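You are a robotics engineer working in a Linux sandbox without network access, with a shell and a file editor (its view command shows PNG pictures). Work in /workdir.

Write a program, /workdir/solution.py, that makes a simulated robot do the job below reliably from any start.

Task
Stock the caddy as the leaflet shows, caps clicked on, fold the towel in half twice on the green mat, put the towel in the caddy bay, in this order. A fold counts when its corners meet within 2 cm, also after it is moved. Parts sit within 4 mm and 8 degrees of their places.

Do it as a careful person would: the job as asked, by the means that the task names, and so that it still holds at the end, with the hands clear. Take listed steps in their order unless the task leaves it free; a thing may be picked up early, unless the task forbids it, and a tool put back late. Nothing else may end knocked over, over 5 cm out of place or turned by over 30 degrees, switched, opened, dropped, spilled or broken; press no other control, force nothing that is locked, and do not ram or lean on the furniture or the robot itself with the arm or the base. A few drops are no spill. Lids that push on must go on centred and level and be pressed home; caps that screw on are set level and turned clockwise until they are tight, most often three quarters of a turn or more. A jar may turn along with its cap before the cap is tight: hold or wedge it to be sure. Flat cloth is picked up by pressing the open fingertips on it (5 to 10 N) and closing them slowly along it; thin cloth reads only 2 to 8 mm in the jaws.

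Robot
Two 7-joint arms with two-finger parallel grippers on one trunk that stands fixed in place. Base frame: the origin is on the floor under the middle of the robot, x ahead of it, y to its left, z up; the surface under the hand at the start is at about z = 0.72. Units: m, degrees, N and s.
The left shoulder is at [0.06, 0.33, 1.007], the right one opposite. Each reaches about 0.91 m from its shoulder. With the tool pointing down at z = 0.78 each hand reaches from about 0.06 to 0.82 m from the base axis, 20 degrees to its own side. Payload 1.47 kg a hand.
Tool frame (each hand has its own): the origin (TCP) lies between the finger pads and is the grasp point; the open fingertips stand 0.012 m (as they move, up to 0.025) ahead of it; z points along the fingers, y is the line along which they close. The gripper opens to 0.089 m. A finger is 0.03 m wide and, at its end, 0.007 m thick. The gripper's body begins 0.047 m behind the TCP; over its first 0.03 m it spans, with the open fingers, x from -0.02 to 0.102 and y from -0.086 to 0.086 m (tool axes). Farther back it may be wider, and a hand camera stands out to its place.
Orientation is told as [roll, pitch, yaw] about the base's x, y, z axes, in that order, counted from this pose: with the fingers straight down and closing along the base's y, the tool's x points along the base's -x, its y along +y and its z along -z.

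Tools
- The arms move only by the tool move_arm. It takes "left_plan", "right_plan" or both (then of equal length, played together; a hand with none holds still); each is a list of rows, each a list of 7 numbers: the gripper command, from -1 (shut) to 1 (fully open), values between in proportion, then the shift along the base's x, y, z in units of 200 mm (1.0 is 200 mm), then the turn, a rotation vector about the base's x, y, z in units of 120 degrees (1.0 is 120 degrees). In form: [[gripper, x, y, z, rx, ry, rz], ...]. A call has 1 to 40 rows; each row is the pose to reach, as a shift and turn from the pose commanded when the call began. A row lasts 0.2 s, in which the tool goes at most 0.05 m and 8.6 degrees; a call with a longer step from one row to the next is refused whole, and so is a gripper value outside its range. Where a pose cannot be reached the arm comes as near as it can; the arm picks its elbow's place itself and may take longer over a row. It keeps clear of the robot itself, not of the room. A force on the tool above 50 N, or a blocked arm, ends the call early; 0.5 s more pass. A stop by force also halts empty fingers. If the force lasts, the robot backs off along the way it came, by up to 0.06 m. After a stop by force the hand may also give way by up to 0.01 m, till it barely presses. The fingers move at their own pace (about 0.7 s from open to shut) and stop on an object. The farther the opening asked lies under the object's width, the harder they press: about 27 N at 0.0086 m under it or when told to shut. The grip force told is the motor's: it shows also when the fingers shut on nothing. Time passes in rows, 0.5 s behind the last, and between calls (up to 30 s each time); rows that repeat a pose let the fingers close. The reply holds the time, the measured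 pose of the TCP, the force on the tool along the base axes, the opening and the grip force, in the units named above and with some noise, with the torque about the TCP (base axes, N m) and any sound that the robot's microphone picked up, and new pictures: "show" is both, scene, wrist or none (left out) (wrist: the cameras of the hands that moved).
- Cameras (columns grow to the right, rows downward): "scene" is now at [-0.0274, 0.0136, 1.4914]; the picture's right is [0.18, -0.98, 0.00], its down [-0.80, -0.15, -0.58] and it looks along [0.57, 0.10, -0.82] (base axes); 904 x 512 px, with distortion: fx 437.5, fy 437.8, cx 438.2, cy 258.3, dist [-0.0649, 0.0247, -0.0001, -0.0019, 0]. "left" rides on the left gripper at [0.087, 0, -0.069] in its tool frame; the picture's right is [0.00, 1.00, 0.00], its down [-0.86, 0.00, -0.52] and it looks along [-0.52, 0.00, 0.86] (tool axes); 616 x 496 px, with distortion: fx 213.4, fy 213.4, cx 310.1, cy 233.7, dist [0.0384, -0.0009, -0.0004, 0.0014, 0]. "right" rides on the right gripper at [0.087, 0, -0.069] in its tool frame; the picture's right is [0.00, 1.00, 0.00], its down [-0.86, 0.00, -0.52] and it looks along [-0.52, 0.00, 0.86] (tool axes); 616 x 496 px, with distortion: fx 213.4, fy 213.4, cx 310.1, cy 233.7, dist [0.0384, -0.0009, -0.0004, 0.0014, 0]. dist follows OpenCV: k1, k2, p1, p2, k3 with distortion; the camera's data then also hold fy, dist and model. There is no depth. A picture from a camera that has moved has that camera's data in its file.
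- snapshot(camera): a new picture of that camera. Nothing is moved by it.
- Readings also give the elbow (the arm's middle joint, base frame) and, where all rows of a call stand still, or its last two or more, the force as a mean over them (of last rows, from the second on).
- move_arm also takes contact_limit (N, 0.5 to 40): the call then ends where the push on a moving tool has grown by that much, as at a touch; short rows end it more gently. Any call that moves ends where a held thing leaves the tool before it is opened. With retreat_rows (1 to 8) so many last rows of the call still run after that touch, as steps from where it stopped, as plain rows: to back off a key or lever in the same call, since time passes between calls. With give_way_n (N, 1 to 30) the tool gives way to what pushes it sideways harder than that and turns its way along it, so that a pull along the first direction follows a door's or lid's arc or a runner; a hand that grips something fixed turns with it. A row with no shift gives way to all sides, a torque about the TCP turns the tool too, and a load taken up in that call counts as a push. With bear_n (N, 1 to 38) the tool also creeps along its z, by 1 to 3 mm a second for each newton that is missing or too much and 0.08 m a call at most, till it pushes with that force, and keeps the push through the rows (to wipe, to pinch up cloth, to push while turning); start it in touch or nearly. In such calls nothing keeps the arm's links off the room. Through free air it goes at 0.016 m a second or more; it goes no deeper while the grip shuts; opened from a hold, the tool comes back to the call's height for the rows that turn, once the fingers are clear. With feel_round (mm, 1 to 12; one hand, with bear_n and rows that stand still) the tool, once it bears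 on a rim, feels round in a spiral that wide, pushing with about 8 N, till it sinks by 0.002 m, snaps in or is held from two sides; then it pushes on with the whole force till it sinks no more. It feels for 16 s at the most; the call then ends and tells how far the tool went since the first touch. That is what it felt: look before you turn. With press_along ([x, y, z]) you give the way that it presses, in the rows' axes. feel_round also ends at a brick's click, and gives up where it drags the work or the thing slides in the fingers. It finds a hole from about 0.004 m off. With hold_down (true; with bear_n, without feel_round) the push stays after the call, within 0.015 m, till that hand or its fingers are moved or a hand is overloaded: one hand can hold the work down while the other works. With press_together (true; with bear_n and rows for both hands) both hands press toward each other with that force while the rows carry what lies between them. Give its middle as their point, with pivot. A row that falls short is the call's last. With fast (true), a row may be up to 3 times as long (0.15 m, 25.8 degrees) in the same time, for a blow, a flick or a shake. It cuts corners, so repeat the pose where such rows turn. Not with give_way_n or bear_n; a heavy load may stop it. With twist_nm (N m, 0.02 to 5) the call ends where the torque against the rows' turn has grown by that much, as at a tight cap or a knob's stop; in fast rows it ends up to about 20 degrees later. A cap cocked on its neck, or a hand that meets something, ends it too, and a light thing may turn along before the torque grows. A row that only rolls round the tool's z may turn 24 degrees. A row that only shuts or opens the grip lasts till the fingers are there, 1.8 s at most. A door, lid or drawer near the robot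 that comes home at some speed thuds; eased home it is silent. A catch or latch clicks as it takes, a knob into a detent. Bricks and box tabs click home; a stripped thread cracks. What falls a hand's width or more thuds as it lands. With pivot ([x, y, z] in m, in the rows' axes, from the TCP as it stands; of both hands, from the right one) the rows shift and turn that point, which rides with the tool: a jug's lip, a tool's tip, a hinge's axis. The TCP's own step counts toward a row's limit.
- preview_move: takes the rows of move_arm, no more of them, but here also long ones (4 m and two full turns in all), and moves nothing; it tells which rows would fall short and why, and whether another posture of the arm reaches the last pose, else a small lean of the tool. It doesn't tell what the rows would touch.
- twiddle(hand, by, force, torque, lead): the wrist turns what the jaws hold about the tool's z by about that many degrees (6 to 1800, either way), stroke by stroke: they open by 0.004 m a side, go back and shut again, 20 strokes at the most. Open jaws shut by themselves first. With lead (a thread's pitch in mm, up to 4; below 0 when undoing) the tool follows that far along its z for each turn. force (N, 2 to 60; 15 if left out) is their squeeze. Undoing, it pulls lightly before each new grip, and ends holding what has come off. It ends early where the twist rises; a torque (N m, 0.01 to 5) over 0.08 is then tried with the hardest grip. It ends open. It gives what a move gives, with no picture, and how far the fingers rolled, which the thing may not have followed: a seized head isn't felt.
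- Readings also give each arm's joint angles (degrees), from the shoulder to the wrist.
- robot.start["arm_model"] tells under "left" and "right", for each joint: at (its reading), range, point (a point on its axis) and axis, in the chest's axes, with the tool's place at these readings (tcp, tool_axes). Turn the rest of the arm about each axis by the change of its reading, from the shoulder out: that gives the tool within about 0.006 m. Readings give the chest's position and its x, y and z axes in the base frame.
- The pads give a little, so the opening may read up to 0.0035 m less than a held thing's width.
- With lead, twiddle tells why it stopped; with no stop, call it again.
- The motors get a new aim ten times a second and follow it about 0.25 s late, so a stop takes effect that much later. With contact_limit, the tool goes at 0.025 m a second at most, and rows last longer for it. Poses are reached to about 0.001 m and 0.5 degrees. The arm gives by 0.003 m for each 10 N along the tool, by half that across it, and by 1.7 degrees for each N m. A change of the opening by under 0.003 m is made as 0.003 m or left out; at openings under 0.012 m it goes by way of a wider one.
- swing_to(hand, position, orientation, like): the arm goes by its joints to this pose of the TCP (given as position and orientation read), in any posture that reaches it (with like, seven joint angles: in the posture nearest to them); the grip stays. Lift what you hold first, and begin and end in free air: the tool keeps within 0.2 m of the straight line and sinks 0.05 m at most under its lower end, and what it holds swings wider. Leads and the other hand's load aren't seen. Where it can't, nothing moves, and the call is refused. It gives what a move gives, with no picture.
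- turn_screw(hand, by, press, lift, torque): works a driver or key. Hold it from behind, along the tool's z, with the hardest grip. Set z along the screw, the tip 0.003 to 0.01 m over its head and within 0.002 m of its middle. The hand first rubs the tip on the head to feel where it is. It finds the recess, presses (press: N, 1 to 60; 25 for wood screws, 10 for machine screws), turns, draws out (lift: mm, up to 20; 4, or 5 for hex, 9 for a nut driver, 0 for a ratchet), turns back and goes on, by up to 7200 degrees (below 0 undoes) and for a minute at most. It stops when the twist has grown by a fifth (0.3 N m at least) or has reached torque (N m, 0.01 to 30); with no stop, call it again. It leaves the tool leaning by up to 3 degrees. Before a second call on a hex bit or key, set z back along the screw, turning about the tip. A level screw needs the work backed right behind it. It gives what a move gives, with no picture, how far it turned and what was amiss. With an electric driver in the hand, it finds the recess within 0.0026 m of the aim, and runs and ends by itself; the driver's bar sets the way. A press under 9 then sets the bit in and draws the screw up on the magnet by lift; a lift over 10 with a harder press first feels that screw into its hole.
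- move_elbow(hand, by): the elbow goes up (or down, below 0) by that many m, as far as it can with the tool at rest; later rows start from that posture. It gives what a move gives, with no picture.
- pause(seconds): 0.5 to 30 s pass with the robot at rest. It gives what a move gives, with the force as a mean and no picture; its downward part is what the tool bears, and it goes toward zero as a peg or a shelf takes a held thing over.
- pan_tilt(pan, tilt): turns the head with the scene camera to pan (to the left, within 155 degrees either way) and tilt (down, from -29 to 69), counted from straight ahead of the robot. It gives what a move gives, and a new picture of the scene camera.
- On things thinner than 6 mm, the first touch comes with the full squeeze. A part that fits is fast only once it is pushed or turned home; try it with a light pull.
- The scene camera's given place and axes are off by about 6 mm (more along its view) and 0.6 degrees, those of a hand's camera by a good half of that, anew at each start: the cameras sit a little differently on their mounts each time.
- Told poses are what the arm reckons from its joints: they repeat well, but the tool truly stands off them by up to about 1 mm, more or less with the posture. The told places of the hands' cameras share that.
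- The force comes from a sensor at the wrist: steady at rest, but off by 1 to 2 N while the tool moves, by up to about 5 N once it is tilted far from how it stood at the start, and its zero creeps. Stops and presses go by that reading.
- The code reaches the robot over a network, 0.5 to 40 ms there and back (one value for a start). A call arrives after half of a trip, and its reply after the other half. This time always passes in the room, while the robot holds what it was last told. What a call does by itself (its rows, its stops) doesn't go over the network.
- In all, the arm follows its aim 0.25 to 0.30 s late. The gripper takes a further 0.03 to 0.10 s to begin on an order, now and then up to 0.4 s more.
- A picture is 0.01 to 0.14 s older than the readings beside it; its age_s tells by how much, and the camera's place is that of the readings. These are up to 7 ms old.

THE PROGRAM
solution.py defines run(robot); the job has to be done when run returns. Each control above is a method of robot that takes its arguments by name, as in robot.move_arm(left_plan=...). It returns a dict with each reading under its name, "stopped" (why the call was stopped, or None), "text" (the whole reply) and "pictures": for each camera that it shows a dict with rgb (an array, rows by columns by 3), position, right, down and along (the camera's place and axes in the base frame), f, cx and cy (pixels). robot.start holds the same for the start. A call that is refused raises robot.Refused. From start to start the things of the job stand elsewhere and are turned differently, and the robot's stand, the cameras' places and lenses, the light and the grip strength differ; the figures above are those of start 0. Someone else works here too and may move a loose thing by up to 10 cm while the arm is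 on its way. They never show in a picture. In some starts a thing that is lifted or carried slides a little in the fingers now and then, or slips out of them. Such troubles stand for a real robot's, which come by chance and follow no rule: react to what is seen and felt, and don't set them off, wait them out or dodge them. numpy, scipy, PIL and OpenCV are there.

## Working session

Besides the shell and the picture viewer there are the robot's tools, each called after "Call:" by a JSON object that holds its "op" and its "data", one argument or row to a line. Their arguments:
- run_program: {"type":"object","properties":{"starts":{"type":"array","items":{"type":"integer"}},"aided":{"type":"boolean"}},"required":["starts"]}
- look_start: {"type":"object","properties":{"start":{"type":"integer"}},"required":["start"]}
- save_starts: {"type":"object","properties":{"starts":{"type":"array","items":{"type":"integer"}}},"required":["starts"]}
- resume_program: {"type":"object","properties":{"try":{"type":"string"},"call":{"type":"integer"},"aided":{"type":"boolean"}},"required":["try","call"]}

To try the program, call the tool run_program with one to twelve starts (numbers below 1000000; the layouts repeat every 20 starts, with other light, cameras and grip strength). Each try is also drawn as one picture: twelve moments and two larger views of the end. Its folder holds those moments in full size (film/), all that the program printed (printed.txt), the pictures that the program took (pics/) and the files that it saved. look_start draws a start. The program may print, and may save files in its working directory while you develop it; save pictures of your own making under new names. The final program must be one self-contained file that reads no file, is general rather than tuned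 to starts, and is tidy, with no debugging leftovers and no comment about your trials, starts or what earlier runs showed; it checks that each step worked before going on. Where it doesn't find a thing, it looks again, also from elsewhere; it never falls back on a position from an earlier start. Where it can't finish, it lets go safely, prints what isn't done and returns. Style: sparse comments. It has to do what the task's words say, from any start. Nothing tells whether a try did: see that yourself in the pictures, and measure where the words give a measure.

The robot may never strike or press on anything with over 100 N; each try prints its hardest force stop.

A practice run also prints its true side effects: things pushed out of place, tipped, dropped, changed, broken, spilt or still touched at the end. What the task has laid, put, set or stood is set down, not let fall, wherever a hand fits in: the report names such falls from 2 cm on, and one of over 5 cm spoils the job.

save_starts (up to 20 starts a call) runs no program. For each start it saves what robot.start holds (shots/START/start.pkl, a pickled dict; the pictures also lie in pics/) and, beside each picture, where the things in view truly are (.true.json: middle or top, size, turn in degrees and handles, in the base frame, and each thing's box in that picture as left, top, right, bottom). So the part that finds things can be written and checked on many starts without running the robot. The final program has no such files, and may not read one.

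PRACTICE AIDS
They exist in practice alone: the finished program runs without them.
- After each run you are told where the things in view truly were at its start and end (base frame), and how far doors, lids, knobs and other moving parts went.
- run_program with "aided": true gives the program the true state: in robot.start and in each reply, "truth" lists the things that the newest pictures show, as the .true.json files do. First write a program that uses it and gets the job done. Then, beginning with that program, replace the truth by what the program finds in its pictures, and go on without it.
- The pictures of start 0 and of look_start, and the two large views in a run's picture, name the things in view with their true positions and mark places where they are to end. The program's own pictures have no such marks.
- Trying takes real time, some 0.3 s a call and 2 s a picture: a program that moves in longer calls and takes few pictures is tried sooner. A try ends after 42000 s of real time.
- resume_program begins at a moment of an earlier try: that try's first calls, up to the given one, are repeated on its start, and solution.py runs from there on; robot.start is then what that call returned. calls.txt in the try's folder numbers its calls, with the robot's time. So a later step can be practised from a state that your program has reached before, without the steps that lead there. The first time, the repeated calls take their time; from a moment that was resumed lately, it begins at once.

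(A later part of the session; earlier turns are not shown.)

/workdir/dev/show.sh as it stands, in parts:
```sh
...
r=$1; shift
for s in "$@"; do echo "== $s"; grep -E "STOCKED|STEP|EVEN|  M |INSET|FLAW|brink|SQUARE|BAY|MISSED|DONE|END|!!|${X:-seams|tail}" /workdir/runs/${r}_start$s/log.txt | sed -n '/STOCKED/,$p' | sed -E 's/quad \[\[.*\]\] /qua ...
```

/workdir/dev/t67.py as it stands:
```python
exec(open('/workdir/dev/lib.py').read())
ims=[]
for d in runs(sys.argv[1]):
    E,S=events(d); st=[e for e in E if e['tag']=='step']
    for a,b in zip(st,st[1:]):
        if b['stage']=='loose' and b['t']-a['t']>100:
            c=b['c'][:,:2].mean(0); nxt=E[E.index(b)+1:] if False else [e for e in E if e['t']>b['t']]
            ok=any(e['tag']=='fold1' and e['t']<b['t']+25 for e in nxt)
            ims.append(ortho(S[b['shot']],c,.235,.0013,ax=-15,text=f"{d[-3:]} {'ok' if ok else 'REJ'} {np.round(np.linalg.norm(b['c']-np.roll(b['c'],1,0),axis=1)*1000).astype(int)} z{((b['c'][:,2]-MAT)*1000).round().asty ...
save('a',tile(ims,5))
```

```bash
cd /workdir; for s in 363 366 369 370 364 365; do echo == $s; grep -E "STEP|scoop|tail|seams|span|MISSED|!!|pinch" runs/055_start$s/log.txt | sed -E 's/np.float64//g; s/; the commanded pose.*//; s/true corner/c/g; s/, /,/g; s/^ +/ /' | cut -c1-130 | awk '/STEP.*strip/{exit} {print}'; done; cd dev; python3 t67.py 055
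```

```text
== 363
STEP 70.9 loose
 scoop left [0.421 0.21 ] 3 from [0.434 0.216] c 3 at 10 z 0.723
 pinch 95.9 {'left': 0.0032}
 tail 0.401 33 c 1 at 3 z 0.723
 scoop left [0.37  0.221] 37 from [0.372 0.222] c 1 at 1 z 0.723
 pinch 130.9 {'left': 0.0024}
 tail 0.355 63 c 3 at 6 z 0.726
 scoop left [0.528 0.092] 45 from [0.547 0.097] c 3 at 14 z 0.726
 pinch 163.0 {'left': 0.0053}
 tail 0.347 57 c 1 at 7 z 0.728
 scoop left [0.548 0.098] 57 from [0.55  0.106] c 1 at 1 z 0.729
 pinch 195.6 {'left': 0.0021}
 tail 0.4 48 c 3 at 2 z 0.723
 scoop right [0.445 0.121] 44 from [0.444 0.122] c 3 at 2 z 0.723
 pinch 228.8 {'right': 0.0032}
 span 0.449 [0.0021,0.0032]
 seams {'left': 11,'right': 4} right ['c 0 at 3 z 0.723','c 0 at 2 z 0.723']
 scoop right [0.403 0.298] 12 from [0.406 0.285] c 0 at 1 z 0.723
 pinch 262.1 {'right': 0.0024}
 span 0.23 [0.0021,0.0024]
STEP 301.9 loose
 scoop left [0.329 0.173] 24 from [0.33  0.173] c 0 at 3 z 0.722
 pinch 318.3 {'left': 0.0101}
== 366
STEP 70.0 loose
 scoop left [0.703 0.   ] 138 from [0.699 0.002] c 2 at 2 z 0.723
 pinch 86.3 {'left': 0.0024}
 tail 0.341 46 c 1 at 73 z 0.724
 scoop left [0.576 0.022] 65 from [0.583 0.068] c 0 at 68 z 0.748
 scoop left [ 0.595 -0.023] 82 from [0.576 0.022] c 0 at 23 z 0.748
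 scoop left [ 0.588 -0.053] 65 from [ 0.595 -0.023] c 0 at 9 z 0.748
 pinch 154.7 {'left': 0.0316}
 tail 0.36 56 c 0 at 70 z 0.758
 scoop left [ 0.592 -0.017] 64 from [0.599 0.028] c 0 at 24 z 0.758
 scoop left [ 0.595 -0.045] 65 from [ 0.592 -0.017] c 0 at 6 z 0.758
 pinch 230.2 {'left': 0.0304}
 tail 0.356 48 c 0 at 80 z 0.755
 scoop left [ 0.603 -0.014] 71 from [0.6   0.031] c 0 at 35 z 0.755
 scoop left [ 0.604 -0.055] 66 from [ 0.603 -0.014] c 0 at 6 z 0.755
 scoop left [ 0.599 -0.054] 63 from [ 0.604 -0.055] c 0 at 6 z 0.755
 pinch 310.7 {'left': 0.0304}
 tail 0.36 45 c 0 at 85 z 0.747
 scoop left [ 0.598 -0.01 ] 74 from [0.591 0.034] c 0 at 40 z 0.747
 scoop left [ 0.607 -0.051] 69 from [ 0.598 -0.01 ] c 0 at 6 z 0.747
 scoop left [ 0.601 -0.052] 65 from [ 0.607 -0.051] c 0 at 2 z 0.747
 pinch 391.5 {'left': 0.034}
MISSED 391.5 no corner of the towel came free
STEP 407.2 loose
 scoop left [0.857 0.331] -131 from [0.848 0.323] c 2 at 2 z 0.734
 pinch 423.4 {'left': 0.0024}
== 369
STEP 68.0 loose
 scoop left [0.517 0.302] -36 from [0.559 0.332] c 3 at 25 z 0.79
 scoop left [0.483 0.289] -8 from [0.517 0.302] c 3 at 33 z 0.794
 scoop left [0.463 0.259] 17 from [0.483 0.289] c 3 at 58 z 0.778
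 pinch 92.6 {'left': 0.0061}
 tail 0.194 44 c 1 at 5 z 0.723
 scoop left [0.561 0.3  ] 46 from [0.562 0.304] c 1 at 2 z 0.723
 pinch 127.3 {'left': 0.0032}
 tail 0.339 17 c 3 at 19 z 0.724
 scoop left [0.45  0.205] 11 from [0.455 0.203] c 3 at 23 z 0.724
 pinch 157.9 {'left': 0.0038}
 tail 0.323 24 c 1 at 60 z 0.73
 scoop left [0.464 0.195] 26 from [0.476 0.203] c 1 at 70 z 0.73
 pinch 192.9 {'left': 0.0029}
 tail 0.345 11 c 3 at 7 z 0.723
 scoop left [0.458 0.181] 19 from [0.459 0.189] c 3 at 13 z 0.723
 pinch 222.3 {'left': 0.0032}
MISSED 222.3 no corner of the towel came free
STEP 234.8 loose
 scoop left [0.461 0.18 ] 14 from [0.465 0.182] c 3 at 9 z 0.723
 pinch 253.6 {'left': 0.0045}
 tail 0.335 31 c 1 at 30 z 0.738
 scoop left [0.502 0.139] 54 from [0.491 0.167] c 1 at 60 z 0.738
 pinch 283.2 {'left': 0.0096}
 tail 0.358 25 c 3 at 6 z 0.723
 scoop left [0.462 0.16 ] 29 from [0.464 0.162] c 3 at 3 z 0.723
 pinch 316.0 {'left': 0.0102}
 tail 0.377 10 c 1 at 12 z 0.731
 scoop left [0.365 0.24 ] 25 from [0.384 0.25 ] c 1 at 8 z 0.731
 pinch 350.4 {'left': 0.0045}
 tail 0.389 47 c 3 at 6 z 0.723
 scoop right [0.496 0.088] 46 from [0.498 0.09 ] c 3 at 2 z 0.723
 !! 368.2 ['stopped in row 2 (right hand): the force on the tool passed its limit at 55 N (the readings are from after the stop)
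MISSED 368.2 a hand did not get there
STEP 386.8 loose
 scoop left [0.598 0.271] 24 from [0.598 0.273] c 3 at 4 z 0.723
 pinch 400.5 {'left': 0.0102}
== 370
STEP 71.9 loose
 scoop left [0.51  0.361] -3 from [0.528 0.364] c 3 at 15 z 0.723
 !! 81.7 ['stopped in row 2 (left hand): the held thing left the tool
 pinch 84.8 {'left': 0.003}
 tail 0.387 31 c 1 at 6 z 0.727
 scoop left [0.528 0.201] 31 from [0.534 0.205] c 1 at 1 z 0.727
 pinch 114.1 {'left': 0.0022}
 tail 0.404 18 c 3 at 5 z 0.723
 !! swing failed right [0.491 0.182 1.003] [   0.   25. -162.]
MISSED 125.4 a hand did not get there
STEP 141.5 loose
 scoop left [0.648 0.353] 45 from [0.649 0.354] c 3 at 3 z 0.723
 pinch 157.3 {'left': 0.0107}
 tail 0.393 51 c 1 at 4 z 0.723
 scoop left [0.585 0.143] 52 from [0.585 0.146] c 1 at 1 z 0.723
 pinch 187.4 {'left': 0.0085}
 tail 0.402 27 c 3 at 7 z 0.729
 scoop right [0.477 0.245] 23 from [0.485 0.246] c 3 at 3 z 0.729
 pinch 218.2 {'right': 0.003}
 span 0.446 [0.003,0.003]
 seams {'left': 7,'right': 37} right ['c 2 at 16 z 0.731','c 0 at 4 z 0.723']
 scoop right [0.504 0.362] 6 from [0.517 0.34 ] c 0 at 0 z 0.723
 pinch 249.3 {'right': 0.0019}
 span 0.237 [0.003,0.0019]
STEP 285.9 loose
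 !! swing failed right [0.669 0.152 1.002] [-28.   5. 138.]
MISSED 289.0 a hand did not get there
STEP 295.4 loose
 pinch 320.3 {'left': 0.0015,'right': 0.003}
 span 0.258 [0.0015,0.003]
== 364
STEP 70.6 loose
 scoop left [0.466 0.353] -8 from [0.479 0.356] c 3 at 19 z 0.723
 !! 82.2 ['stopped in row 2 (left hand): the held thing left the tool
 pinch 89.7 {'left': 0.0036}
 tail 0.389 38 c 1 at 10 z 0.728
 scoop left [0.502 0.17 ] 35 from [0.511 0.174] c 1 at 2 z 0.728
 pinch 124.9 {'left': 0.0028}
 tail 0.401 45 c 3 at 10 z 0.728
 scoop right [0.568 0.104] 42 from [0.573 0.11 ] c 3 at 7 z 0.728
 pinch 152.8 {'right': 0.0097}
 span 0.439 [0.0028,0.0099]
 seams {'left': 16,'right': 40} right ['c 2 at 18 z 0.735','c 0 at 4 z 0.723']
 scoop right [0.45  0.348] 17 from [0.454 0.341] c 0 at 3 z 0.723
 pinch 179.7 {'right': 0.0032}
 span 0.232 [0.0028,0.0028]
STEP 218.4 loose
 scoop left [0.389 0.215] 23 from [0.393 0.214] c 0 at 5 z 0.723
 pinch 235.5 {'left': 0.0028}
 tail 0.402 54 c 2 at 7 z 0.723
 scoop left [0.509 0.152] 57 from [0.513 0.154] c 2 at 3 z 0.723
 pinch 272.3 {'left': 0.0036}
 tail 0.417 32 c 0 at 10 z 0.728
 scoop right [0.421 0.226] 29 from [0.432 0.227] c 0 at 1 z 0.727
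 pinch 307.3 {'right': 0.0041}
 span 0.432 [0.0036,0.0036]
 seams {'left': 52,'right': 13} left ['c 1 at 4 z 0.723','c 3 at 5 z 0.723']
 scoop left [0.491 0.26 ] 10 from [0.494 0.261] c 1 at 2 z 0.723
 pinch 336.1 {'left': 0.0024}
 span 0.228 [0.0024,0.0028]
STEP 374.1 loose
 pinch 400.1 {'left': 0.0024,'right': 0.0032}
 span 0.246 [0.0024,0.0032]
== 365
STEP 68.4 loose
 scoop left [0.455 0.239] 3 from [0.457 0.243] c 3 at 2 z 0.723
 pinch 86.4 {'left': 0.0026}
 tail 0.4 35 c 1 at 6 z 0.726
 scoop left [0.454 0.16 ] 37 from [0.457 0.164] c 1 at 2 z 0.727
 pinch 116.7 {'left': 0.0023}
 tail 0.41 14 c 3 at 4 z 0.723
 scoop right [0.391 0.247] 13 from [0.396 0.248] c 3 at 1 z 0.723
 pinch 148.2 {'right': 0.0023}
 span 0.437 [0.0023,0.0023]
 seams {'left': 9,'right': 8} left ['c 2 at 3 z 0.724','c 0 at 6 z 0.723']
 scoop left [0.499 0.196] 23 from [0.499 0.202] c 2 at 2 z 0.725
 pinch 173.8 {'left': 0.0}
 scoop left [0.466 0.235] -17 from [0.499 0.196] c 0 at 2 z 0.723
 scoop left [0.466 0.239] -3 from [0.466 0.235] c 0 at 5 z 0.723
 pinch 187.2 {'left': 0.0026}
 span 0.284 [0.0026,0.0023]
STEP 224.7 loose
 scoop left [0.446 0.466] -57 from [0.456 0.465] c 0 at 4 z 0.723
 pinch 244.7 {'left': 0.0036}
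 tail 0.411 34 c 2 at 5 z 0.726
 scoop left [0.462 0.134] 36 from [0.464 0.138] c 2 at 1 z 0.725
 pinch 279.8 {'left': 0.0026}
 tail 0.417 19 c 0 at 17 z 0.733
 scoop right [0.445 0.126] 36 from [0.458 0.137] c 0 at 8 z 0.733
 !! 303.5 ['stopped in row 3 (right hand): the held thing left the tool
 pinch 306.4 {'right': 0.0026}
 span 0.439 [0.0026,0.0026]
 seams {'left': 18,'right': 20} right ['c 1 at 2 z 0.723','c 3 at 9 z 0.726']
 scoop right [0.475 0.27 ] 19 from [0.483 0.273] c 3 at 2 z 0.724
 pinch 337.8 {'right': 0.0023}
 span 0.24 [0.0026,0.0023]
STEP 373.4 loose
 pinch 401.8 {'left': 0.0026,'right': 0.002}
 span 0.251 [0.0026,0.002]
```

View /workdir/tmp/a.png

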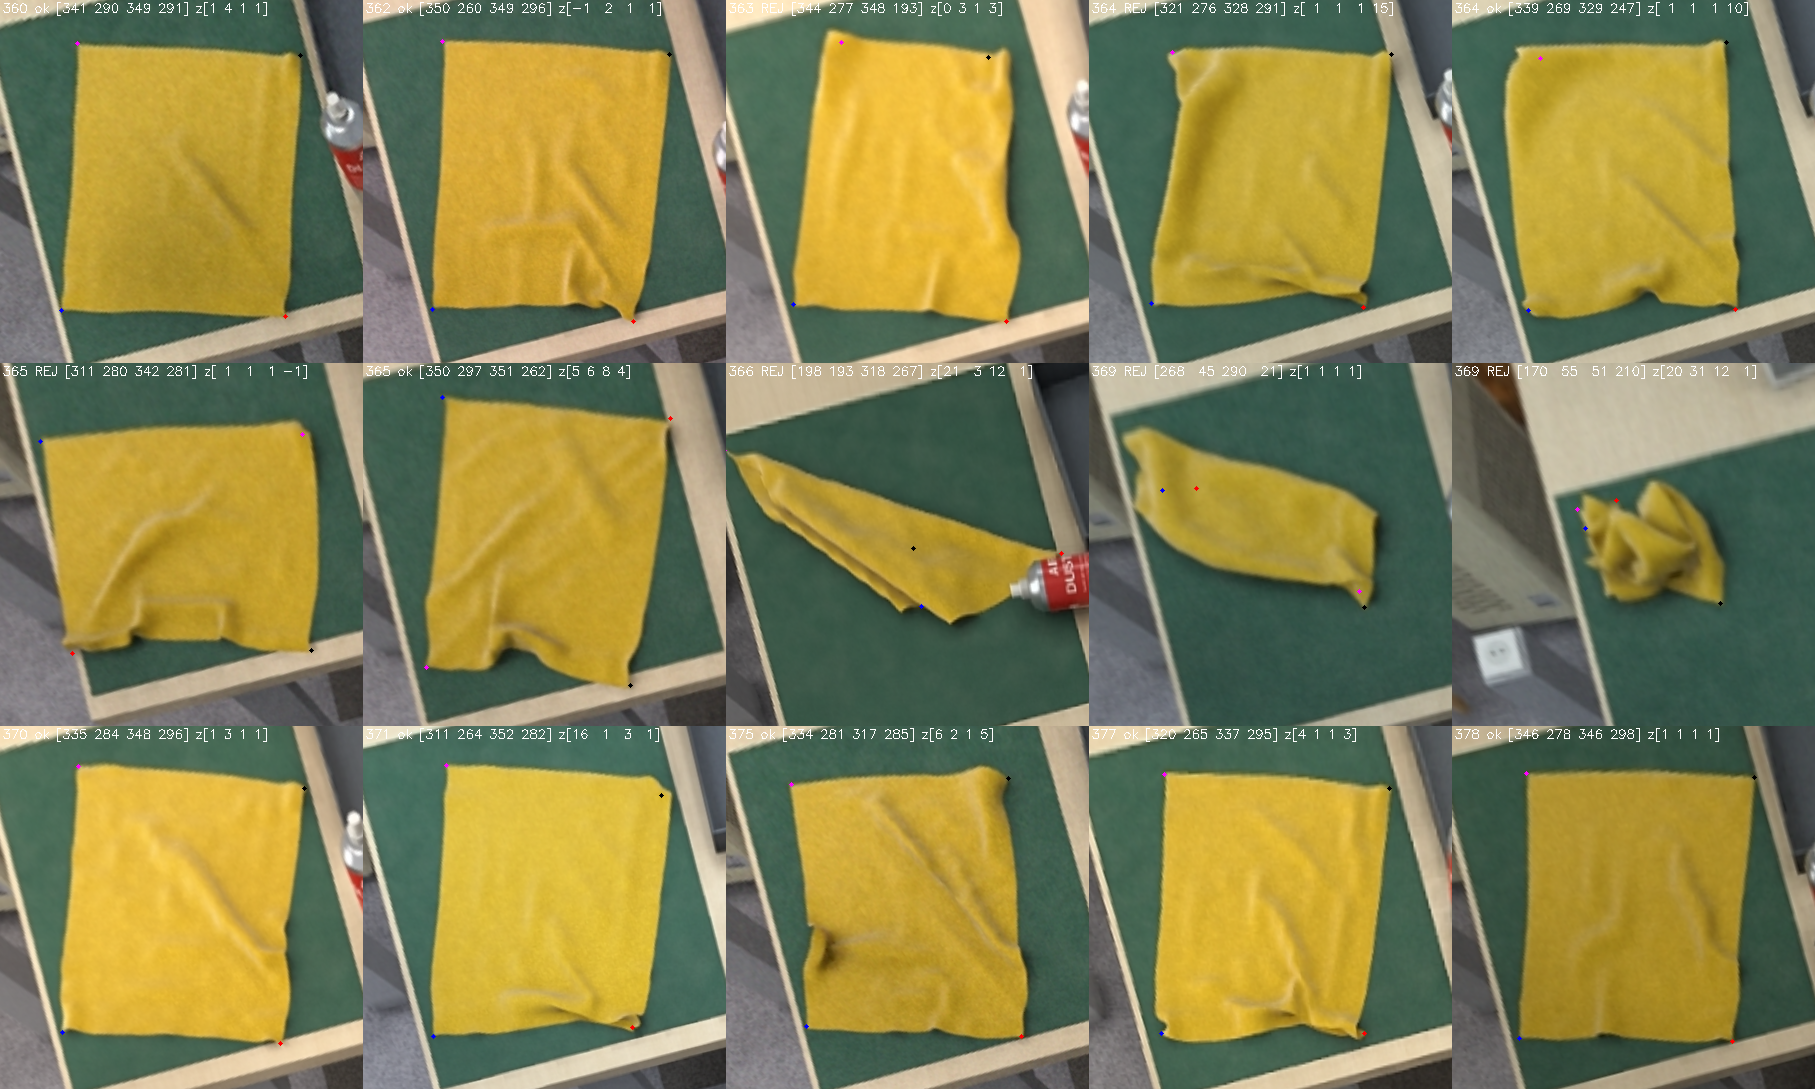

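```bash
cd /workdir; sed -n '/STEP 2[0-9][0-9]/,$p' runs/055_start375/log.txt | cut -c1-200 | head -40; cat src/10_motion.py; cat dev/lib.py
```

```text
STEP 218.2 loose
   true [[0.329, 0.225, 0.728], [0.415, 0.493, 0.724], [0.726, 0.431, 0.723], [0.656, 0.155, 0.727]] open 0.87 top 0.753 DIST [281, 285, 317, 334, 415, 447]
   quad [[0.728, 0.427], [0.409, 0.485], [0.327, 0.211], [0.672, 0.16]] sides [0.324 0.285 0.349 0.272] skew 0.038 gaps [0.007 0.002 0.013 0.005] filled 0.991
   pinch 239.8 {'left': 0.0, 'right': 0.0023}
MISSED 239.8 the fingers caught no cloth
STEP 253.7 loose
   true [[0.345, 0.207, 0.727], [0.423, 0.493, 0.723], [0.726, 0.42, 0.723], [0.626, 0.141, 0.727]] open 0.85 top 0.752 DIST [289, 296, 296, 312, 406, 437]
   quad [[0.734, 0.427], [0.399, 0.474], [0.339, 0.207], [0.635, 0.152]] sides [0.339 0.273 0.301 0.293] skew 0.053 gaps [0.016 0.014 0.009 0.002] filled 0.977
   pinch 280.7 {'left': 0.0043, 'right': 0.0043}
   span 0.225 [0.0043, 0.0043]
STEP 298.4 strip
   true [[0.455, 0.212, 0.723], [0.452, 0.504, 0.722], [0.531, 0.523, 0.711], [0.504, 0.229, 0.726]] open 0.51 top 0.753 DIST [52, 82, 280, 292, 296, 320]
   quad [[0.361, 0.52], [0.325, 0.222], [0.501, 0.21], [0.534, 0.505]] sides [0.3   0.176 0.297 0.173] skew 0.012 gaps [0.012 0.025 0.02  0.009] filled 0.974
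   EVEN 305.9 seen [-3, -3] -3 true [[-76, -28], [-47, -23]] z [-11, 4, 0, 1]
   press 314.3 {'left': (np.float64(0.7), [2.4, 0.4, 4.7]), 'right': (np.float64(1.3), [2.8, 1.7, 5.3])}
   EVEN 317.9 seen [-11, -11] 0 true [[-70, -26], [-40, -22]] z [-10, 4, 0, 1]
   press 325.6 {'left': (np.float64(1.0), [2.1, 0.1, 4.3]), 'right': (np.float64(1.1), [2.7, 0.1, 5.8])}
   EVEN 329.2 seen [-11, -11] -24 true [[-55, -26], [-26, -20]] z [-11, 2, 0, 1]
   press 336.7 {'left': (np.float64(0.6), [1.6, 2.5, 5.2]), 'right': (np.float64(1.3), [1.8, 2.3, 6.0])}
   EVEN 340.2 seen [5, -11] -5 true [[-39, -9], [-15, -3]] z [-1, 5, 1, 1]
   press 347.7 {'left': (np.float64(1.2), [1.8, 1.7, 4.7]), 'right': (np.float64(1.0), [2.7, -0.5, 5.9])}
MISSED 351.1 the towel is not where it was
STEP 360.5 strip
   true [[0.454, 0.212, 0.723], [0.452, 0.505, 0.723], [0.494, 0.504, 0.723], [0.453, 0.21, 0.73]] open 0.45 top 0.762 DIST [7, 42, 293, 295, 295, 297]
   quad [[0.356, 0.516], [0.288, 0.231], [0.456, 0.209], [0.494, 0.498]] sides [0.293 0.17  0.292 0.139] skew 0.013 gaps [0.001 0.008 0.005 0.004] filled 1.019
FAILED time
END 360.5
   true [[0.454, 0.212, 0.723], [0.452, 0.505, 0.723], [0.494, 0.504, 0.723], [0.453, 0.21, 0.73]] open 0.45 top 0.762 DIST [7, 42, 293, 295, 295, 297]

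# ---------------------------------------------------------------- cameras and arms

class View:
    """A picture with its camera; fix is the mounting error (shift, rotation vector), gap the hand's opening."""

    def __init__(self, picture, fix=np.zeros(6), gap=None):
        self.picture, self.fix, self.gap = picture, fix, gap
        self.rgb = picture['rgb']
        axes = np.array([picture['right'], picture['down'], picture['along']], float)
        self.pos = np.array(picture['position'], float) + fix[:3] @ axes
        self.axes = Rot.from_rotvec(fix[3:]).as_matrix() @ axes
        self.f = np.array([picture['f'], picture.get('fy', picture['f'])], float)
        self.centre = np.array([picture['cx'], picture['cy']], float)
        self.dist = np.array(picture.get('dist', np.zeros(5)), float)

    def with_fix(self, fix):
        return View(self.picture, fix, self.gap)

    def project(self, points):
        q = (np.asarray(points, float) - self.pos) @ self.axes.T
        depth = np.maximum(q[..., 2], 1e-6)
        x, y = np.clip(q[..., 0] / depth, -2.2, 2.2), np.clip(q[..., 1] / depth, -2.2, 2.2)
        k1, k2, p1, p2, k3 = self.dist
        r2 = x * x + y * y
        gain = 1 + r2 * (k1 + r2 * (k2 + r2 * k3))
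        return np.stack([x * gain + 2 * p1 * x * y + p2 * (r2 + 2 * x * x),
                         y * gain + 2 * p2 * x * y + p1 * (r2 + 2 * y * y)], -1) * self.f + self.centre

    def rays(self, pixels):
        pixels = np.asarray(pixels, float)
        lens = np.array([[self.f[0], 0, self.centre[0]], [0, self.f[1], self.centre[1]], [0, 0, 1]])
        flat = cv2.undistortPointsIter(pixels.reshape(-1, 1, 2), lens, self.dist, None, None, (3, 20, 1e-9))
        rays = np.c_[flat.reshape(-1, 2), np.ones(len(flat))] @ self.axes
        return (rays / np.linalg.norm(rays, axis=1)[:, None]).reshape(pixels.shape[:-1] + (3,))

    def on_level(self, pixels, z):
        rays = self.rays(pixels)
        return self.pos + rays * ((z - self.pos[2]) / rays[..., 2])[..., None]

    def sample(self, image, points, outside=0):
        uv = self.project(points).astype(np.float32)
        grid = uv.reshape(-1, uv.shape[-2], 2)
        values = cv2.remap(image, grid, None, cv2.INTER_LINEAR, borderValue=(outside,) * 4)
        return values.reshape(uv.shape[:-1] + image.shape[2:])


class Chain:
    """Kinematics of one arm."""

    def __init__(self, model, chest):
        self.at = np.radians(model['at'])
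        self.low, self.high = np.radians(model['range']).T
        self.points = np.array(model['point']) + chest
        self.axes = np.array([unit(a) for a in model['axis']])
        self.skews = np.array([np.cross(np.eye(3), a) for a in self.axes])
        self.tcp = np.array(model['tcp']) + chest
        self.tool = Rot.from_matrix(np.array(model['tool_axes']).T).as_matrix()
        self.shoulder = self.points[0]
        self.side = np.sign(self.shoulder[1])

    def forward(self, joints):
        rot, shift, points, axes = np.eye(3), np.zeros(3), [], []
        for axis, skew, point, angle in zip(self.axes, self.skews, self.points, joints - self.at):
            points.append(rot @ point + shift)
            axes.append(rot @ axis)
            step = np.eye(3) + math.sin(angle) * skew + (1 - math.cos(angle)) * skew @ skew
            shift = shift + rot @ (point - step @ point)
            rot = rot @ step
        return rot @ self.tcp + shift, rot @ self.tool, np.array(points), np.array(axes)

    def wrist(self, pos, rot):
        return pos + rot.apply([0, 0, 0.245])

    def twist(self, pos, rot):
        """Rough angle of the last joint with the elbow up."""
        return wrap(180 + self.side * (split(rot)[1] - heading(self.wrist(pos, rot) - self.shoulder)))

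    def posture(self, pos, rot, elbow=0.0, bent=30.0):
        """Joint angles for a pose with joint 3 held at elbow degrees, or None."""
        first = -self.side * heading(self.wrist(pos, rot) - self.shoulder)
        joints = np.radians([first - 0.8 * elbow, 30, elbow, 85, 0, 60, self.twist(pos, rot)])
        aim, free = rot.as_matrix() @ TOOL_AT_REST, [0, 1, 3, 4, 5, 6]
        for _ in range(30):
            tcp, tool, points, axes = self.forward(joints)
            error = np.r_[pos - tcp, 0.3 * cv2.Rodrigues(aim @ tool.T)[0].ravel()]
            if np.linalg.norm(error) < 3e-4:
                joints = np.degrees(joints)
                joints[6] = wrap(joints[6])
                inside = np.all((joints > np.degrees(self.low) + 6) & (joints < np.degrees(self.high) - 6))
                return joints if inside and joints[3] > bent else None
            jacobian = np.c_[np.cross(axes, tcp - points), 0.3 * axes].T[:, free]
            step = jacobian.T @ np.linalg.solve(jacobian @ jacobian.T + 1e-4 * np.eye(6), error)
            joints[free] += step * min(1, 0.5 / np.abs(step).max())
        return None


class Arms:
    """Absolute moves on top of the robot's relative rows."""

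    def __init__(self, robot):
        self.robot = robot
        self.reply = robot.start
        chest = np.array(self.reply['chest position'])
        self.chain = {h: Chain(robot.start['arm_model'][h], chest) for h in HANDS}
        self.gap = {h: FULL for h in HANDS}
        self.aim = {h: self.pose(h) for h in HANDS}
        self.fix = {name: np.zeros(6) for name in (*HANDS, 'scene')}
        self.short = False
        self.snaps = 0

    def pose(self, hand):
        return (np.array(self.reply[hand + '_position'], float),
                Rot.from_euler('xyz', self.reply[hand + '_orientation'], degrees=True))

    def force(self, hand):
        return np.array(self.reply[hand + '_force'], float)

    def opening(self, hand):
        return self.reply[hand + '_opening']

    def look(self, camera):
        picture = self.robot.snapshot(camera=camera)['pictures'][camera]
        return View(picture, self.fix[camera], self.opening(camera) if camera in HANDS else None)

    def line(self, hand, pos=None, rot=None, gap=None, step=0.045, count=None, start=None):
        """Rows (position, rotation, gap) along a straight line, turning the way the wrist can."""
        pos0, rot0 = start[:2] if start else self.aim[hand]
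        pos = pos0 if pos is None else np.array(pos, float)
        rot = rot0 if rot is None else rot
        gap = (start[2] if start else self.gap[hand]) if gap is None else gap
        (tilt0, yaw0), (tilt, yaw) = split(rot0), split(rot)
        chain = self.chain[hand]
        wanted = chain.side * (chain.twist(pos, rot) - chain.twist(pos0, rot0))
        turn = wrap(yaw - yaw0)
        if abs(turn) > 5:
            turn = wanted + wrap(turn - wanted)
        angle = math.hypot(turn, math.degrees(np.linalg.norm(tilt - tilt0)))
        count = max(count or 1, math.ceil(np.linalg.norm(pos - pos0) / step), math.ceil(angle / 7.5))
        return [(pos0 + (pos - pos0) * t, Rot.from_rotvec(tilt0 + (tilt - tilt0) * t) * attitude(yaw0 + turn * t), gap)
                for t in np.arange(1, count + 1) / count]

    def play(self, ways, **options):
        """Run the rows of one or both hands; True if all of them ran."""
        count = max(len(way) for way in ways.values())
        ways = {h: list(way) + [way[-1]] * (count - len(way)) for h, way in ways.items()}
        first = 0
        while first < count:
            plans = {h: [[min(1.0, 2 * gap / FULL - 1), *((pos - self.aim[h][0]) / 0.2),
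                          *(np.degrees((rot * self.aim[h][1].inv()).as_rotvec()) / 120)]
                         for pos, rot, gap in way[first:first + 40]] for h, way in ways.items()}
            size = min(next((i for i, row in enumerate(plan) if np.linalg.norm(row[4:]) > 1.4), len(plan))
                       for plan in plans.values())
            self.reply = self.robot.move_arm(
                **{h + '_plan': np.array(plan[:size]).tolist() for h, plan in plans.items()}, **options)
            first += size
            self.short = 'out of reach' in self.reply['text']
            self.snaps += 'snap' in self.reply['text'] or 'click' in self.reply['text']
            astray = self.short or bool(self.reply['stopped'])
            for h, way in ways.items():
                pos, rot, self.gap[h] = way[first - 1]
                drifted = np.linalg.norm(self.force(h)) < 2 and np.linalg.norm(self.pose(h)[0] - pos) > 0.002
                self.aim[h] = self.pose(h) if astray or drifted or 'bear_n' in options else (pos, rot)
            if astray:
                return False
        return True

    def move(self, hand, pos=None, rot=None, gap=None, step=0.045, count=None, **options):
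        return self.play({hand: self.line(hand, pos, rot, gap, step, count)}, **options)

    def swing(self, hand, pos, rot):
        """Go by the joints to a pose in free air, in a known posture."""
        postures = (self.chain[hand].posture(pos, rot, elbow) for elbow in (0, -20, 20))
        joints = next((joints for joints in postures if joints is not None), None)
        if joints is None:
            return False
        try:
            self.reply = self.robot.swing_to(hand=hand, position=[float(v) for v in pos], like=joints.tolist(),
                                             orientation=rot.as_euler('xyz', degrees=True).tolist())
        except self.robot.Refused:
            return False
        arrived = np.linalg.norm(self.pose(hand)[0] - pos) < 0.004 and not self.reply['stopped']
        self.aim[hand] = (np.array(pos, float), rot) if arrived else self.pose(hand)
        return arrived

import glob,pickle,json,sys,os,time,re
for _f in sorted(glob.glob('/workdir/src/[0-8]*.py')): exec(compile(open(_f).read(),_f,'exec'))
def save(n,im): cv2.imwrite('/workdir/tmp/'+n+'.png',np.ascontiguousarray(im[...,::-1]) if im.ndim==3 else im)
def tile(ims,cols):
    H=max(i.shape[0] for i in ims);W=max(i.shape[1] for i in ims)
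    ims=[cv2.copyMakeBorder(i,0,H-i.shape[0],0,W-i.shape[1],0) for i in ims]
    while len(ims)%cols: ims.append(ims[0]*0)
    return np.vstack([np.hstack(ims[k:k+cols]) for k in range(0,len(ims),cols)])
def load(path):
    p=json.load(open(path[:-4]+'.json')); p['rgb']=cv2.imread(path)[...,::-1].copy(); return p
def runs(prefix): return sorted(glob.glob(f'/workdir/runs/{prefix}_start*'),key=lambda d:int(d.split('start')[-1]))
NAMES={'air duster can':'can','wipes pot':'pot','blue spray bottle':'blue bottle','green spray bottle':'green bottle','swab tube':'swab tube','keyboard brush':'brush','label remover bottle':'remover','blue spray cap':'blue cap','green spray cap':'green cap','red spray cap':'red cap','teal pot lid':'lid'}
def shots(d):
    S=pickle.load(open(d+'/shots.pkl','rb')); P=[f for f in sorted(glob.glob(d+'/pics/*.png')) if not os.path.basename(f).startswith('000_')]
    for s,f in zip(S,P): s['file']=f; s['T']={NAMES.get(n,n):t for n,t in s['truth'].items()}
    return S
def view_of(s): return View(load(s['file']),s['fix'],s['gap'])
def pictures(d):
    """(call, time, camera, file) of each snapshot of a run"""
    calls=[l.split() for l in open(d+'/calls.txt') if l[0].isdigit()]
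    fs=sorted((f for f in glob.glob(d+'/pics/*.png') if not os.path.basename(f).startswith('000_')),key=lambda f:int(os.path.basename(f).split('_')[0]))
    snaps=[c for c in calls if c[3]=='snapshot'][-len(fs):]
    return [(int(c[0]),float(c[1]),f.split('_')[-1][:-4],f) for c,f in zip(snaps,fs)]
def events(d):
    E=pickle.load(open(d+'/events.pkl','rb')); S=pickle.load(open(d+'/shots.pkl','rb')); P=pictures(d)[-len(S):]
    for s,p in zip(S,P): s['file']=p[3]; s['call']=p[0]
    return E,S
def ortho(s,c,half,cell,z=MAT+.003,ax=0,text='',dots=True):
    v=view_of(s); c=np.array(c[:2]); g=lifted(c+level_grid((0,0),half,cell,0)[...,:2]@turn2(ax).T,z)[::-1,::-1]
    im=v.sample(v.rgb,g).copy(); t=s['truth'].get('towel')
    def px(q):
        u=(v.on_level(v.project(q),z)[:2]-c)@turn2(ax); return int((half-u[1])/cell),int((half-u[0])/cell)
    if t and dots:
        for q,col in zip(np.array(t['own_corners']),[(255,0,0),(0,0,255),(255,0,255),(0,0,0)]): cv2.circle(im,px(q),2,col,-1)
    cv2.putText(im,text,(2,12),0,.42,(255,255,255),1); ortho.px=px
    return im
```

```bash
cd /workdir; grep -n "class Hands" src/*.py; sed -n '/class Hands/,/^class [A-GI-Z]/p' src/70_stock.py src/35_grips.py | head -120; cat src/50_cloth.py; sed -n '/class Outline/,$p' src/40_mat.py; grep -n "swing" runs/055_start370/calls.txt | head -20
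```

```text
src/50_cloth.py:14:class Hands:


# ---------------------------------------------------------------- fingertip moves

TIP = 0.025
FINGER = 0.015


def gentle(poses):
    return all(np.linalg.norm(b[0] - a[0]) < 0.048 and (b[1] * a[1].inv()).magnitude() < math.radians(8.2)
               for a, b in zip(poses, poses[1:]))


class Hands:
    """Moves of the fingertips. A stance is (tip, nose, pitch, roll): the compass direction of the hand's camera
    side, how far the fingers point that way, and how far to the left of it. The hands lean further where their
    reach needs it."""

    def __init__(self, arms):
        self.arms = arms
        self.bearing, self.parked = {}, set()

    def tip(self, hand):
        pos, rot = self.arms.aim[hand]
        return pos - rot.apply(UP) * TIP

    def pose(self, hand, tip, nose, pitch, roll=0):
        rot = lean(roll, nose + 90) * attitude(nose + 180, pitch)
        return self.eased(hand, tip + rot.apply(UP) * TIP, rot)

    def eased(self, hand, pos, rot):
        tip = pos - rot.apply(UP) * TIP
        home, axis = self.arms.chain[hand].shoulder - tip, rot.apply(UP)
        far = np.linalg.norm(home)
        least, most = np.arccos(np.clip((far ** 2 + 0.27 ** 2 - np.array([0.3, 0.695]) ** 2) / (2 * far * 0.27), -1, 0.97))
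        angle = math.acos(axis @ home / far)
        rot = Rot.from_rotvec(unit(np.cross(home, axis)) * (np.clip(angle, least, most) - angle)) * rot
        return tip + rot.apply(UP) * TIP, rot

    def enter(self, hand, tip, nose, pitch=0):
        arrived = self.arms.swing(hand, *self.pose(hand, np.array(tip, float), nose, pitch))
        if arrived:
            self.bearing[hand] = (nose, pitch, 0)
            self.parked.discard(hand)
        return arrived

    def park(self, hand):
        if hand not in self.parked and self.enter(hand, [0.3, SIDES[hand] * 0.55, 1.03], 0):
            self.parked.add(hand)
        return hand in self.parked

    def go(self, ways, step=0.04, gap=None, **options):
        """Follow ways {hand: [stance, ...]} of equal length together; a stance may be cut short."""
        arms = self.arms
        rows = {h: [(*arms.aim[h], None)] for h in ways}
        last = {h: (self.tip(h), *self.bearing[h]) for h in ways}
        for goals in zip(*ways.values()):
            goals = {h: (np.array(goal[0], float), *goal[1:], *last[h][len(goal):]) for h, goal in zip(ways, goals)}
            least = max(math.ceil(np.linalg.norm(goals[h][0] - last[h][0]) / step - 1e-6) for h in ways) or 1
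            for count in range(least, least + 60):
                legs = {h: [self.pose(h, *(a + (b - a) * t for a, b in zip(last[h], goals[h])))
                            for t in np.arange(1, count + 1) / count] for h in ways}
                if all(gentle(legs[h]) and gentle([self.pose(h, *last[h]), legs[h][0]]) for h in ways):
                    break
            for h in ways:
                if not gentle([rows[h][-1], legs[h][0]]):
                    legs[h] = arms.line(h, *legs[h][0], start=rows[h][-1]) + legs[h][1:]
                rows[h] += [(*leg[:2], arms.gap[h] if gap is None else gap) for leg in legs[h]]
            last = goals
        self.bearing.update({h: last[h][1:] for h in ways})
        return arms.play({h: rows[h][1:] for h in ways}, **options)
class Outline:
    """The points of a level that the towel covers, as seen from eye (with its height over that level)."""

    def __init__(self, points, cell, eye):
        if len(points) * cell ** 2 < 2e-4:
            raise Missed('the towel is not where it was')
        self.points, self.cell, self.eye = points, cell, eye
        self.area = len(points) * cell ** 2

    def near(self, point, radius):
        return self.points[np.linalg.norm(self.points - point, axis=1) < radius]

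    def angle(self, tip):
        """The angle that the cloth fills round a point."""
        return 360 * len(self.near(tip, 0.04)) * self.cell ** 2 / (math.pi * 0.04 ** 2)

    def tip(self, inward):
        """The outermost point against a compass direction, and the direction in which the cloth lies from it."""
        points = self.points
        for _ in range(2):
            depth = points @ toward(inward)
            tip = points[depth < depth.min() + 0.004].mean(0)
            tip += toward(inward) * (depth.min() - tip @ toward(inward))
            points = self.near(tip, 0.045)
            inward += np.clip(wrap(heading(points.mean(0) - tip) - inward), -20, 20) if len(points) else 0
        return tip, inward

    def corner(self, outward, window):
        """The corner of the box round the last stretch of cloth toward a compass direction."""
        axes = turn2(outward - 45)
        coords = self.points @ axes
        return axes @ coords[(coords > coords[coords.sum(1).argmax()] - window).all(1)].max(0)

    def quad(self, axis, thick):
        """The figure of four straight edges that fits a towel so thick, lying roughly along a compass direction."""
        axis += (cv2.minAreaRect(self.points.astype(np.float32))[2] - axis + 45) % 90 - 45
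        lines = []
        for normal in (axis + turn for turn in (0, 90, 180, 270)):
            out, along = (self.points @ turn2(normal)).T
            bins = np.linspace(*(along.min() + np.ptp(along) * np.array([0.12, 0.88])), 13)
            rim = [out[(along >= a) & (along < b)].max(initial=out.min()) for a, b in zip(bins, bins[1:])]
            slope, offset = stats.siegelslopes(rim, (bins[1:] + bins[:-1]) / 2)
            offset -= thick * max(0, offset + slope * bins[6] - self.eye[:2] @ toward(normal)) / self.eye[2]
            lines.append((*(toward(normal) - np.clip(slope, -0.5, 0.5) * toward(normal + 90)),
                          offset + (slope - np.clip(slope, -0.5, 0.5)) * bins[6]))
        return Quad(np.array([np.linalg.solve(both[:, :2], both[:, 2]) for both in np.stack([lines, np.roll(lines, -1, 0)], 1)]), self)


class Quad:
    """Corners in the order front left, back left, back right, front right; the front is along the axis."""

    def __init__(self, corners, outline):
        self.corners, self.outline = corners, outline
        self.sides = np.linalg.norm(corners - np.roll(corners, -1, 0), axis=1)
        self.front, self.back = corners[[0, 3]], corners[[1, 2]]
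        self.axis = heading(self.front.mean(0) - self.back.mean(0))

    def fits(self, lengths, widths, most_skew=0.035, most_gap=0.025):
        """Whether it is a rectangle with its sides in these ranges, filled to its corners."""
        skew = np.ptp(np.linalg.norm(self.corners[:2] - self.corners[2:], axis=1))
        gaps = [np.linalg.norm(self.outline.points - corner, axis=1).min() for corner in self.corners]
        filled = self.outline.area / max(cv2.contourArea(self.corners.astype(np.float32)), 1e-6)
        log('   quad', self.corners.round(3).tolist(), 'sides', self.sides.round(3), 'skew %.3f' % skew, 'gaps', np.round(gaps, 3), 'filled %.3f' % filled)
        return (all(low < side < high for side, (low, high) in zip(self.sides, (lengths, widths) * 2))
                and skew < most_skew and max(gaps) < most_gap and abs(filled - 1.02) < 0.08)


def seam(view, centre, direction):
    """How plainly an edge that lies on more cloth runs in about a compass direction near a point."""
    grey, yellow, best = np.log(view.rgb[..., :2].astype(np.float32).mean(2) + 6), yellow_map(view), 0.0
    for angle in direction + np.arange(-18, 19, 2):
        grid = lifted(centre + level_grid((0, 0), 0.11, 0.0015, 0)[..., :2] @ turn2(angle).T, MAT + 0.003)
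        inside = ndimage.minimum_filter(view.sample(yellow, grid) > 0.5, (41, 11), mode='constant')
        shade = ndimage.uniform_filter1d(view.sample(grey, grid), 41, axis=0)
        best = max(best, (np.minimum(np.roll(shade, 2, 1), np.roll(shade, -2, 1)) - shade)[inside].max(initial=0))
    return best


def top_corner(view, corner, outward, least):
    """The top layer's corner, given the outline's; its edges throw thin shadows, of at least some contrast, on the layers below."""
    grey, yellow = np.log(view.rgb[..., :2].astype(np.float32).mean(2) + 6), yellow_map(view)
    depths, runs, slopes = np.arange(-0.012, 0.046, 0.0005), np.linspace(-0.016, 0.016, 45), np.linspace(-0.3, 0.3, 31)
    across, top = (depths[:, None] + slopes[:, None, None] * runs)[..., None], corner.copy()
    for turn in (-45, 45):
        grid = lifted(corner - across * toward(outward + turn) - (0.028 + runs[:, None]) * toward(outward - turn), MAT + 0.004)
        shade, inside = view.sample(grey, grid), ndimage.minimum_filter1d(view.sample(yellow, grid) > 0.5, 7, axis=1)
        steps = (np.tanh(10 * (np.roll(shade, -2, 1) - np.roll(shade, 1, 1))) * inside).mean(2)[:, :-2]
        seams = np.argwhere((steps == ndimage.maximum_filter(steps, (2 * len(slopes), 9))) & (steps > least))
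        top -= max([0, *(depths[j] - 0.024 * slopes[i] for i, j in seams)]) * toward(outward + turn)
    return top
1:1 3.0 s swing_to
2:2 6.1 s swing_to
4:4 10.4 s swing_to
20:20 28.6 s swing_to
22:22 31.0 s swing_to
29:29 41.1 s swing_to
30:30 44.4 s swing_to
37:37 55.3 s swing_to
38:38 58.2 s swing_to
44:44 71.9 s swing_to
46:46 73.5 s swing_to
81:81 141.5 s swing_to
83:83 144.0 s swing_to
112:112 202.3 s swing_to
151:151 284.5 s swing_to
152:152 285.9 s swing_to
154:154 289.0 s swing_to
156:156 292.9 s swing_to
159:159 297.8 s swing_to
160:160 300.9 s swing_to
```

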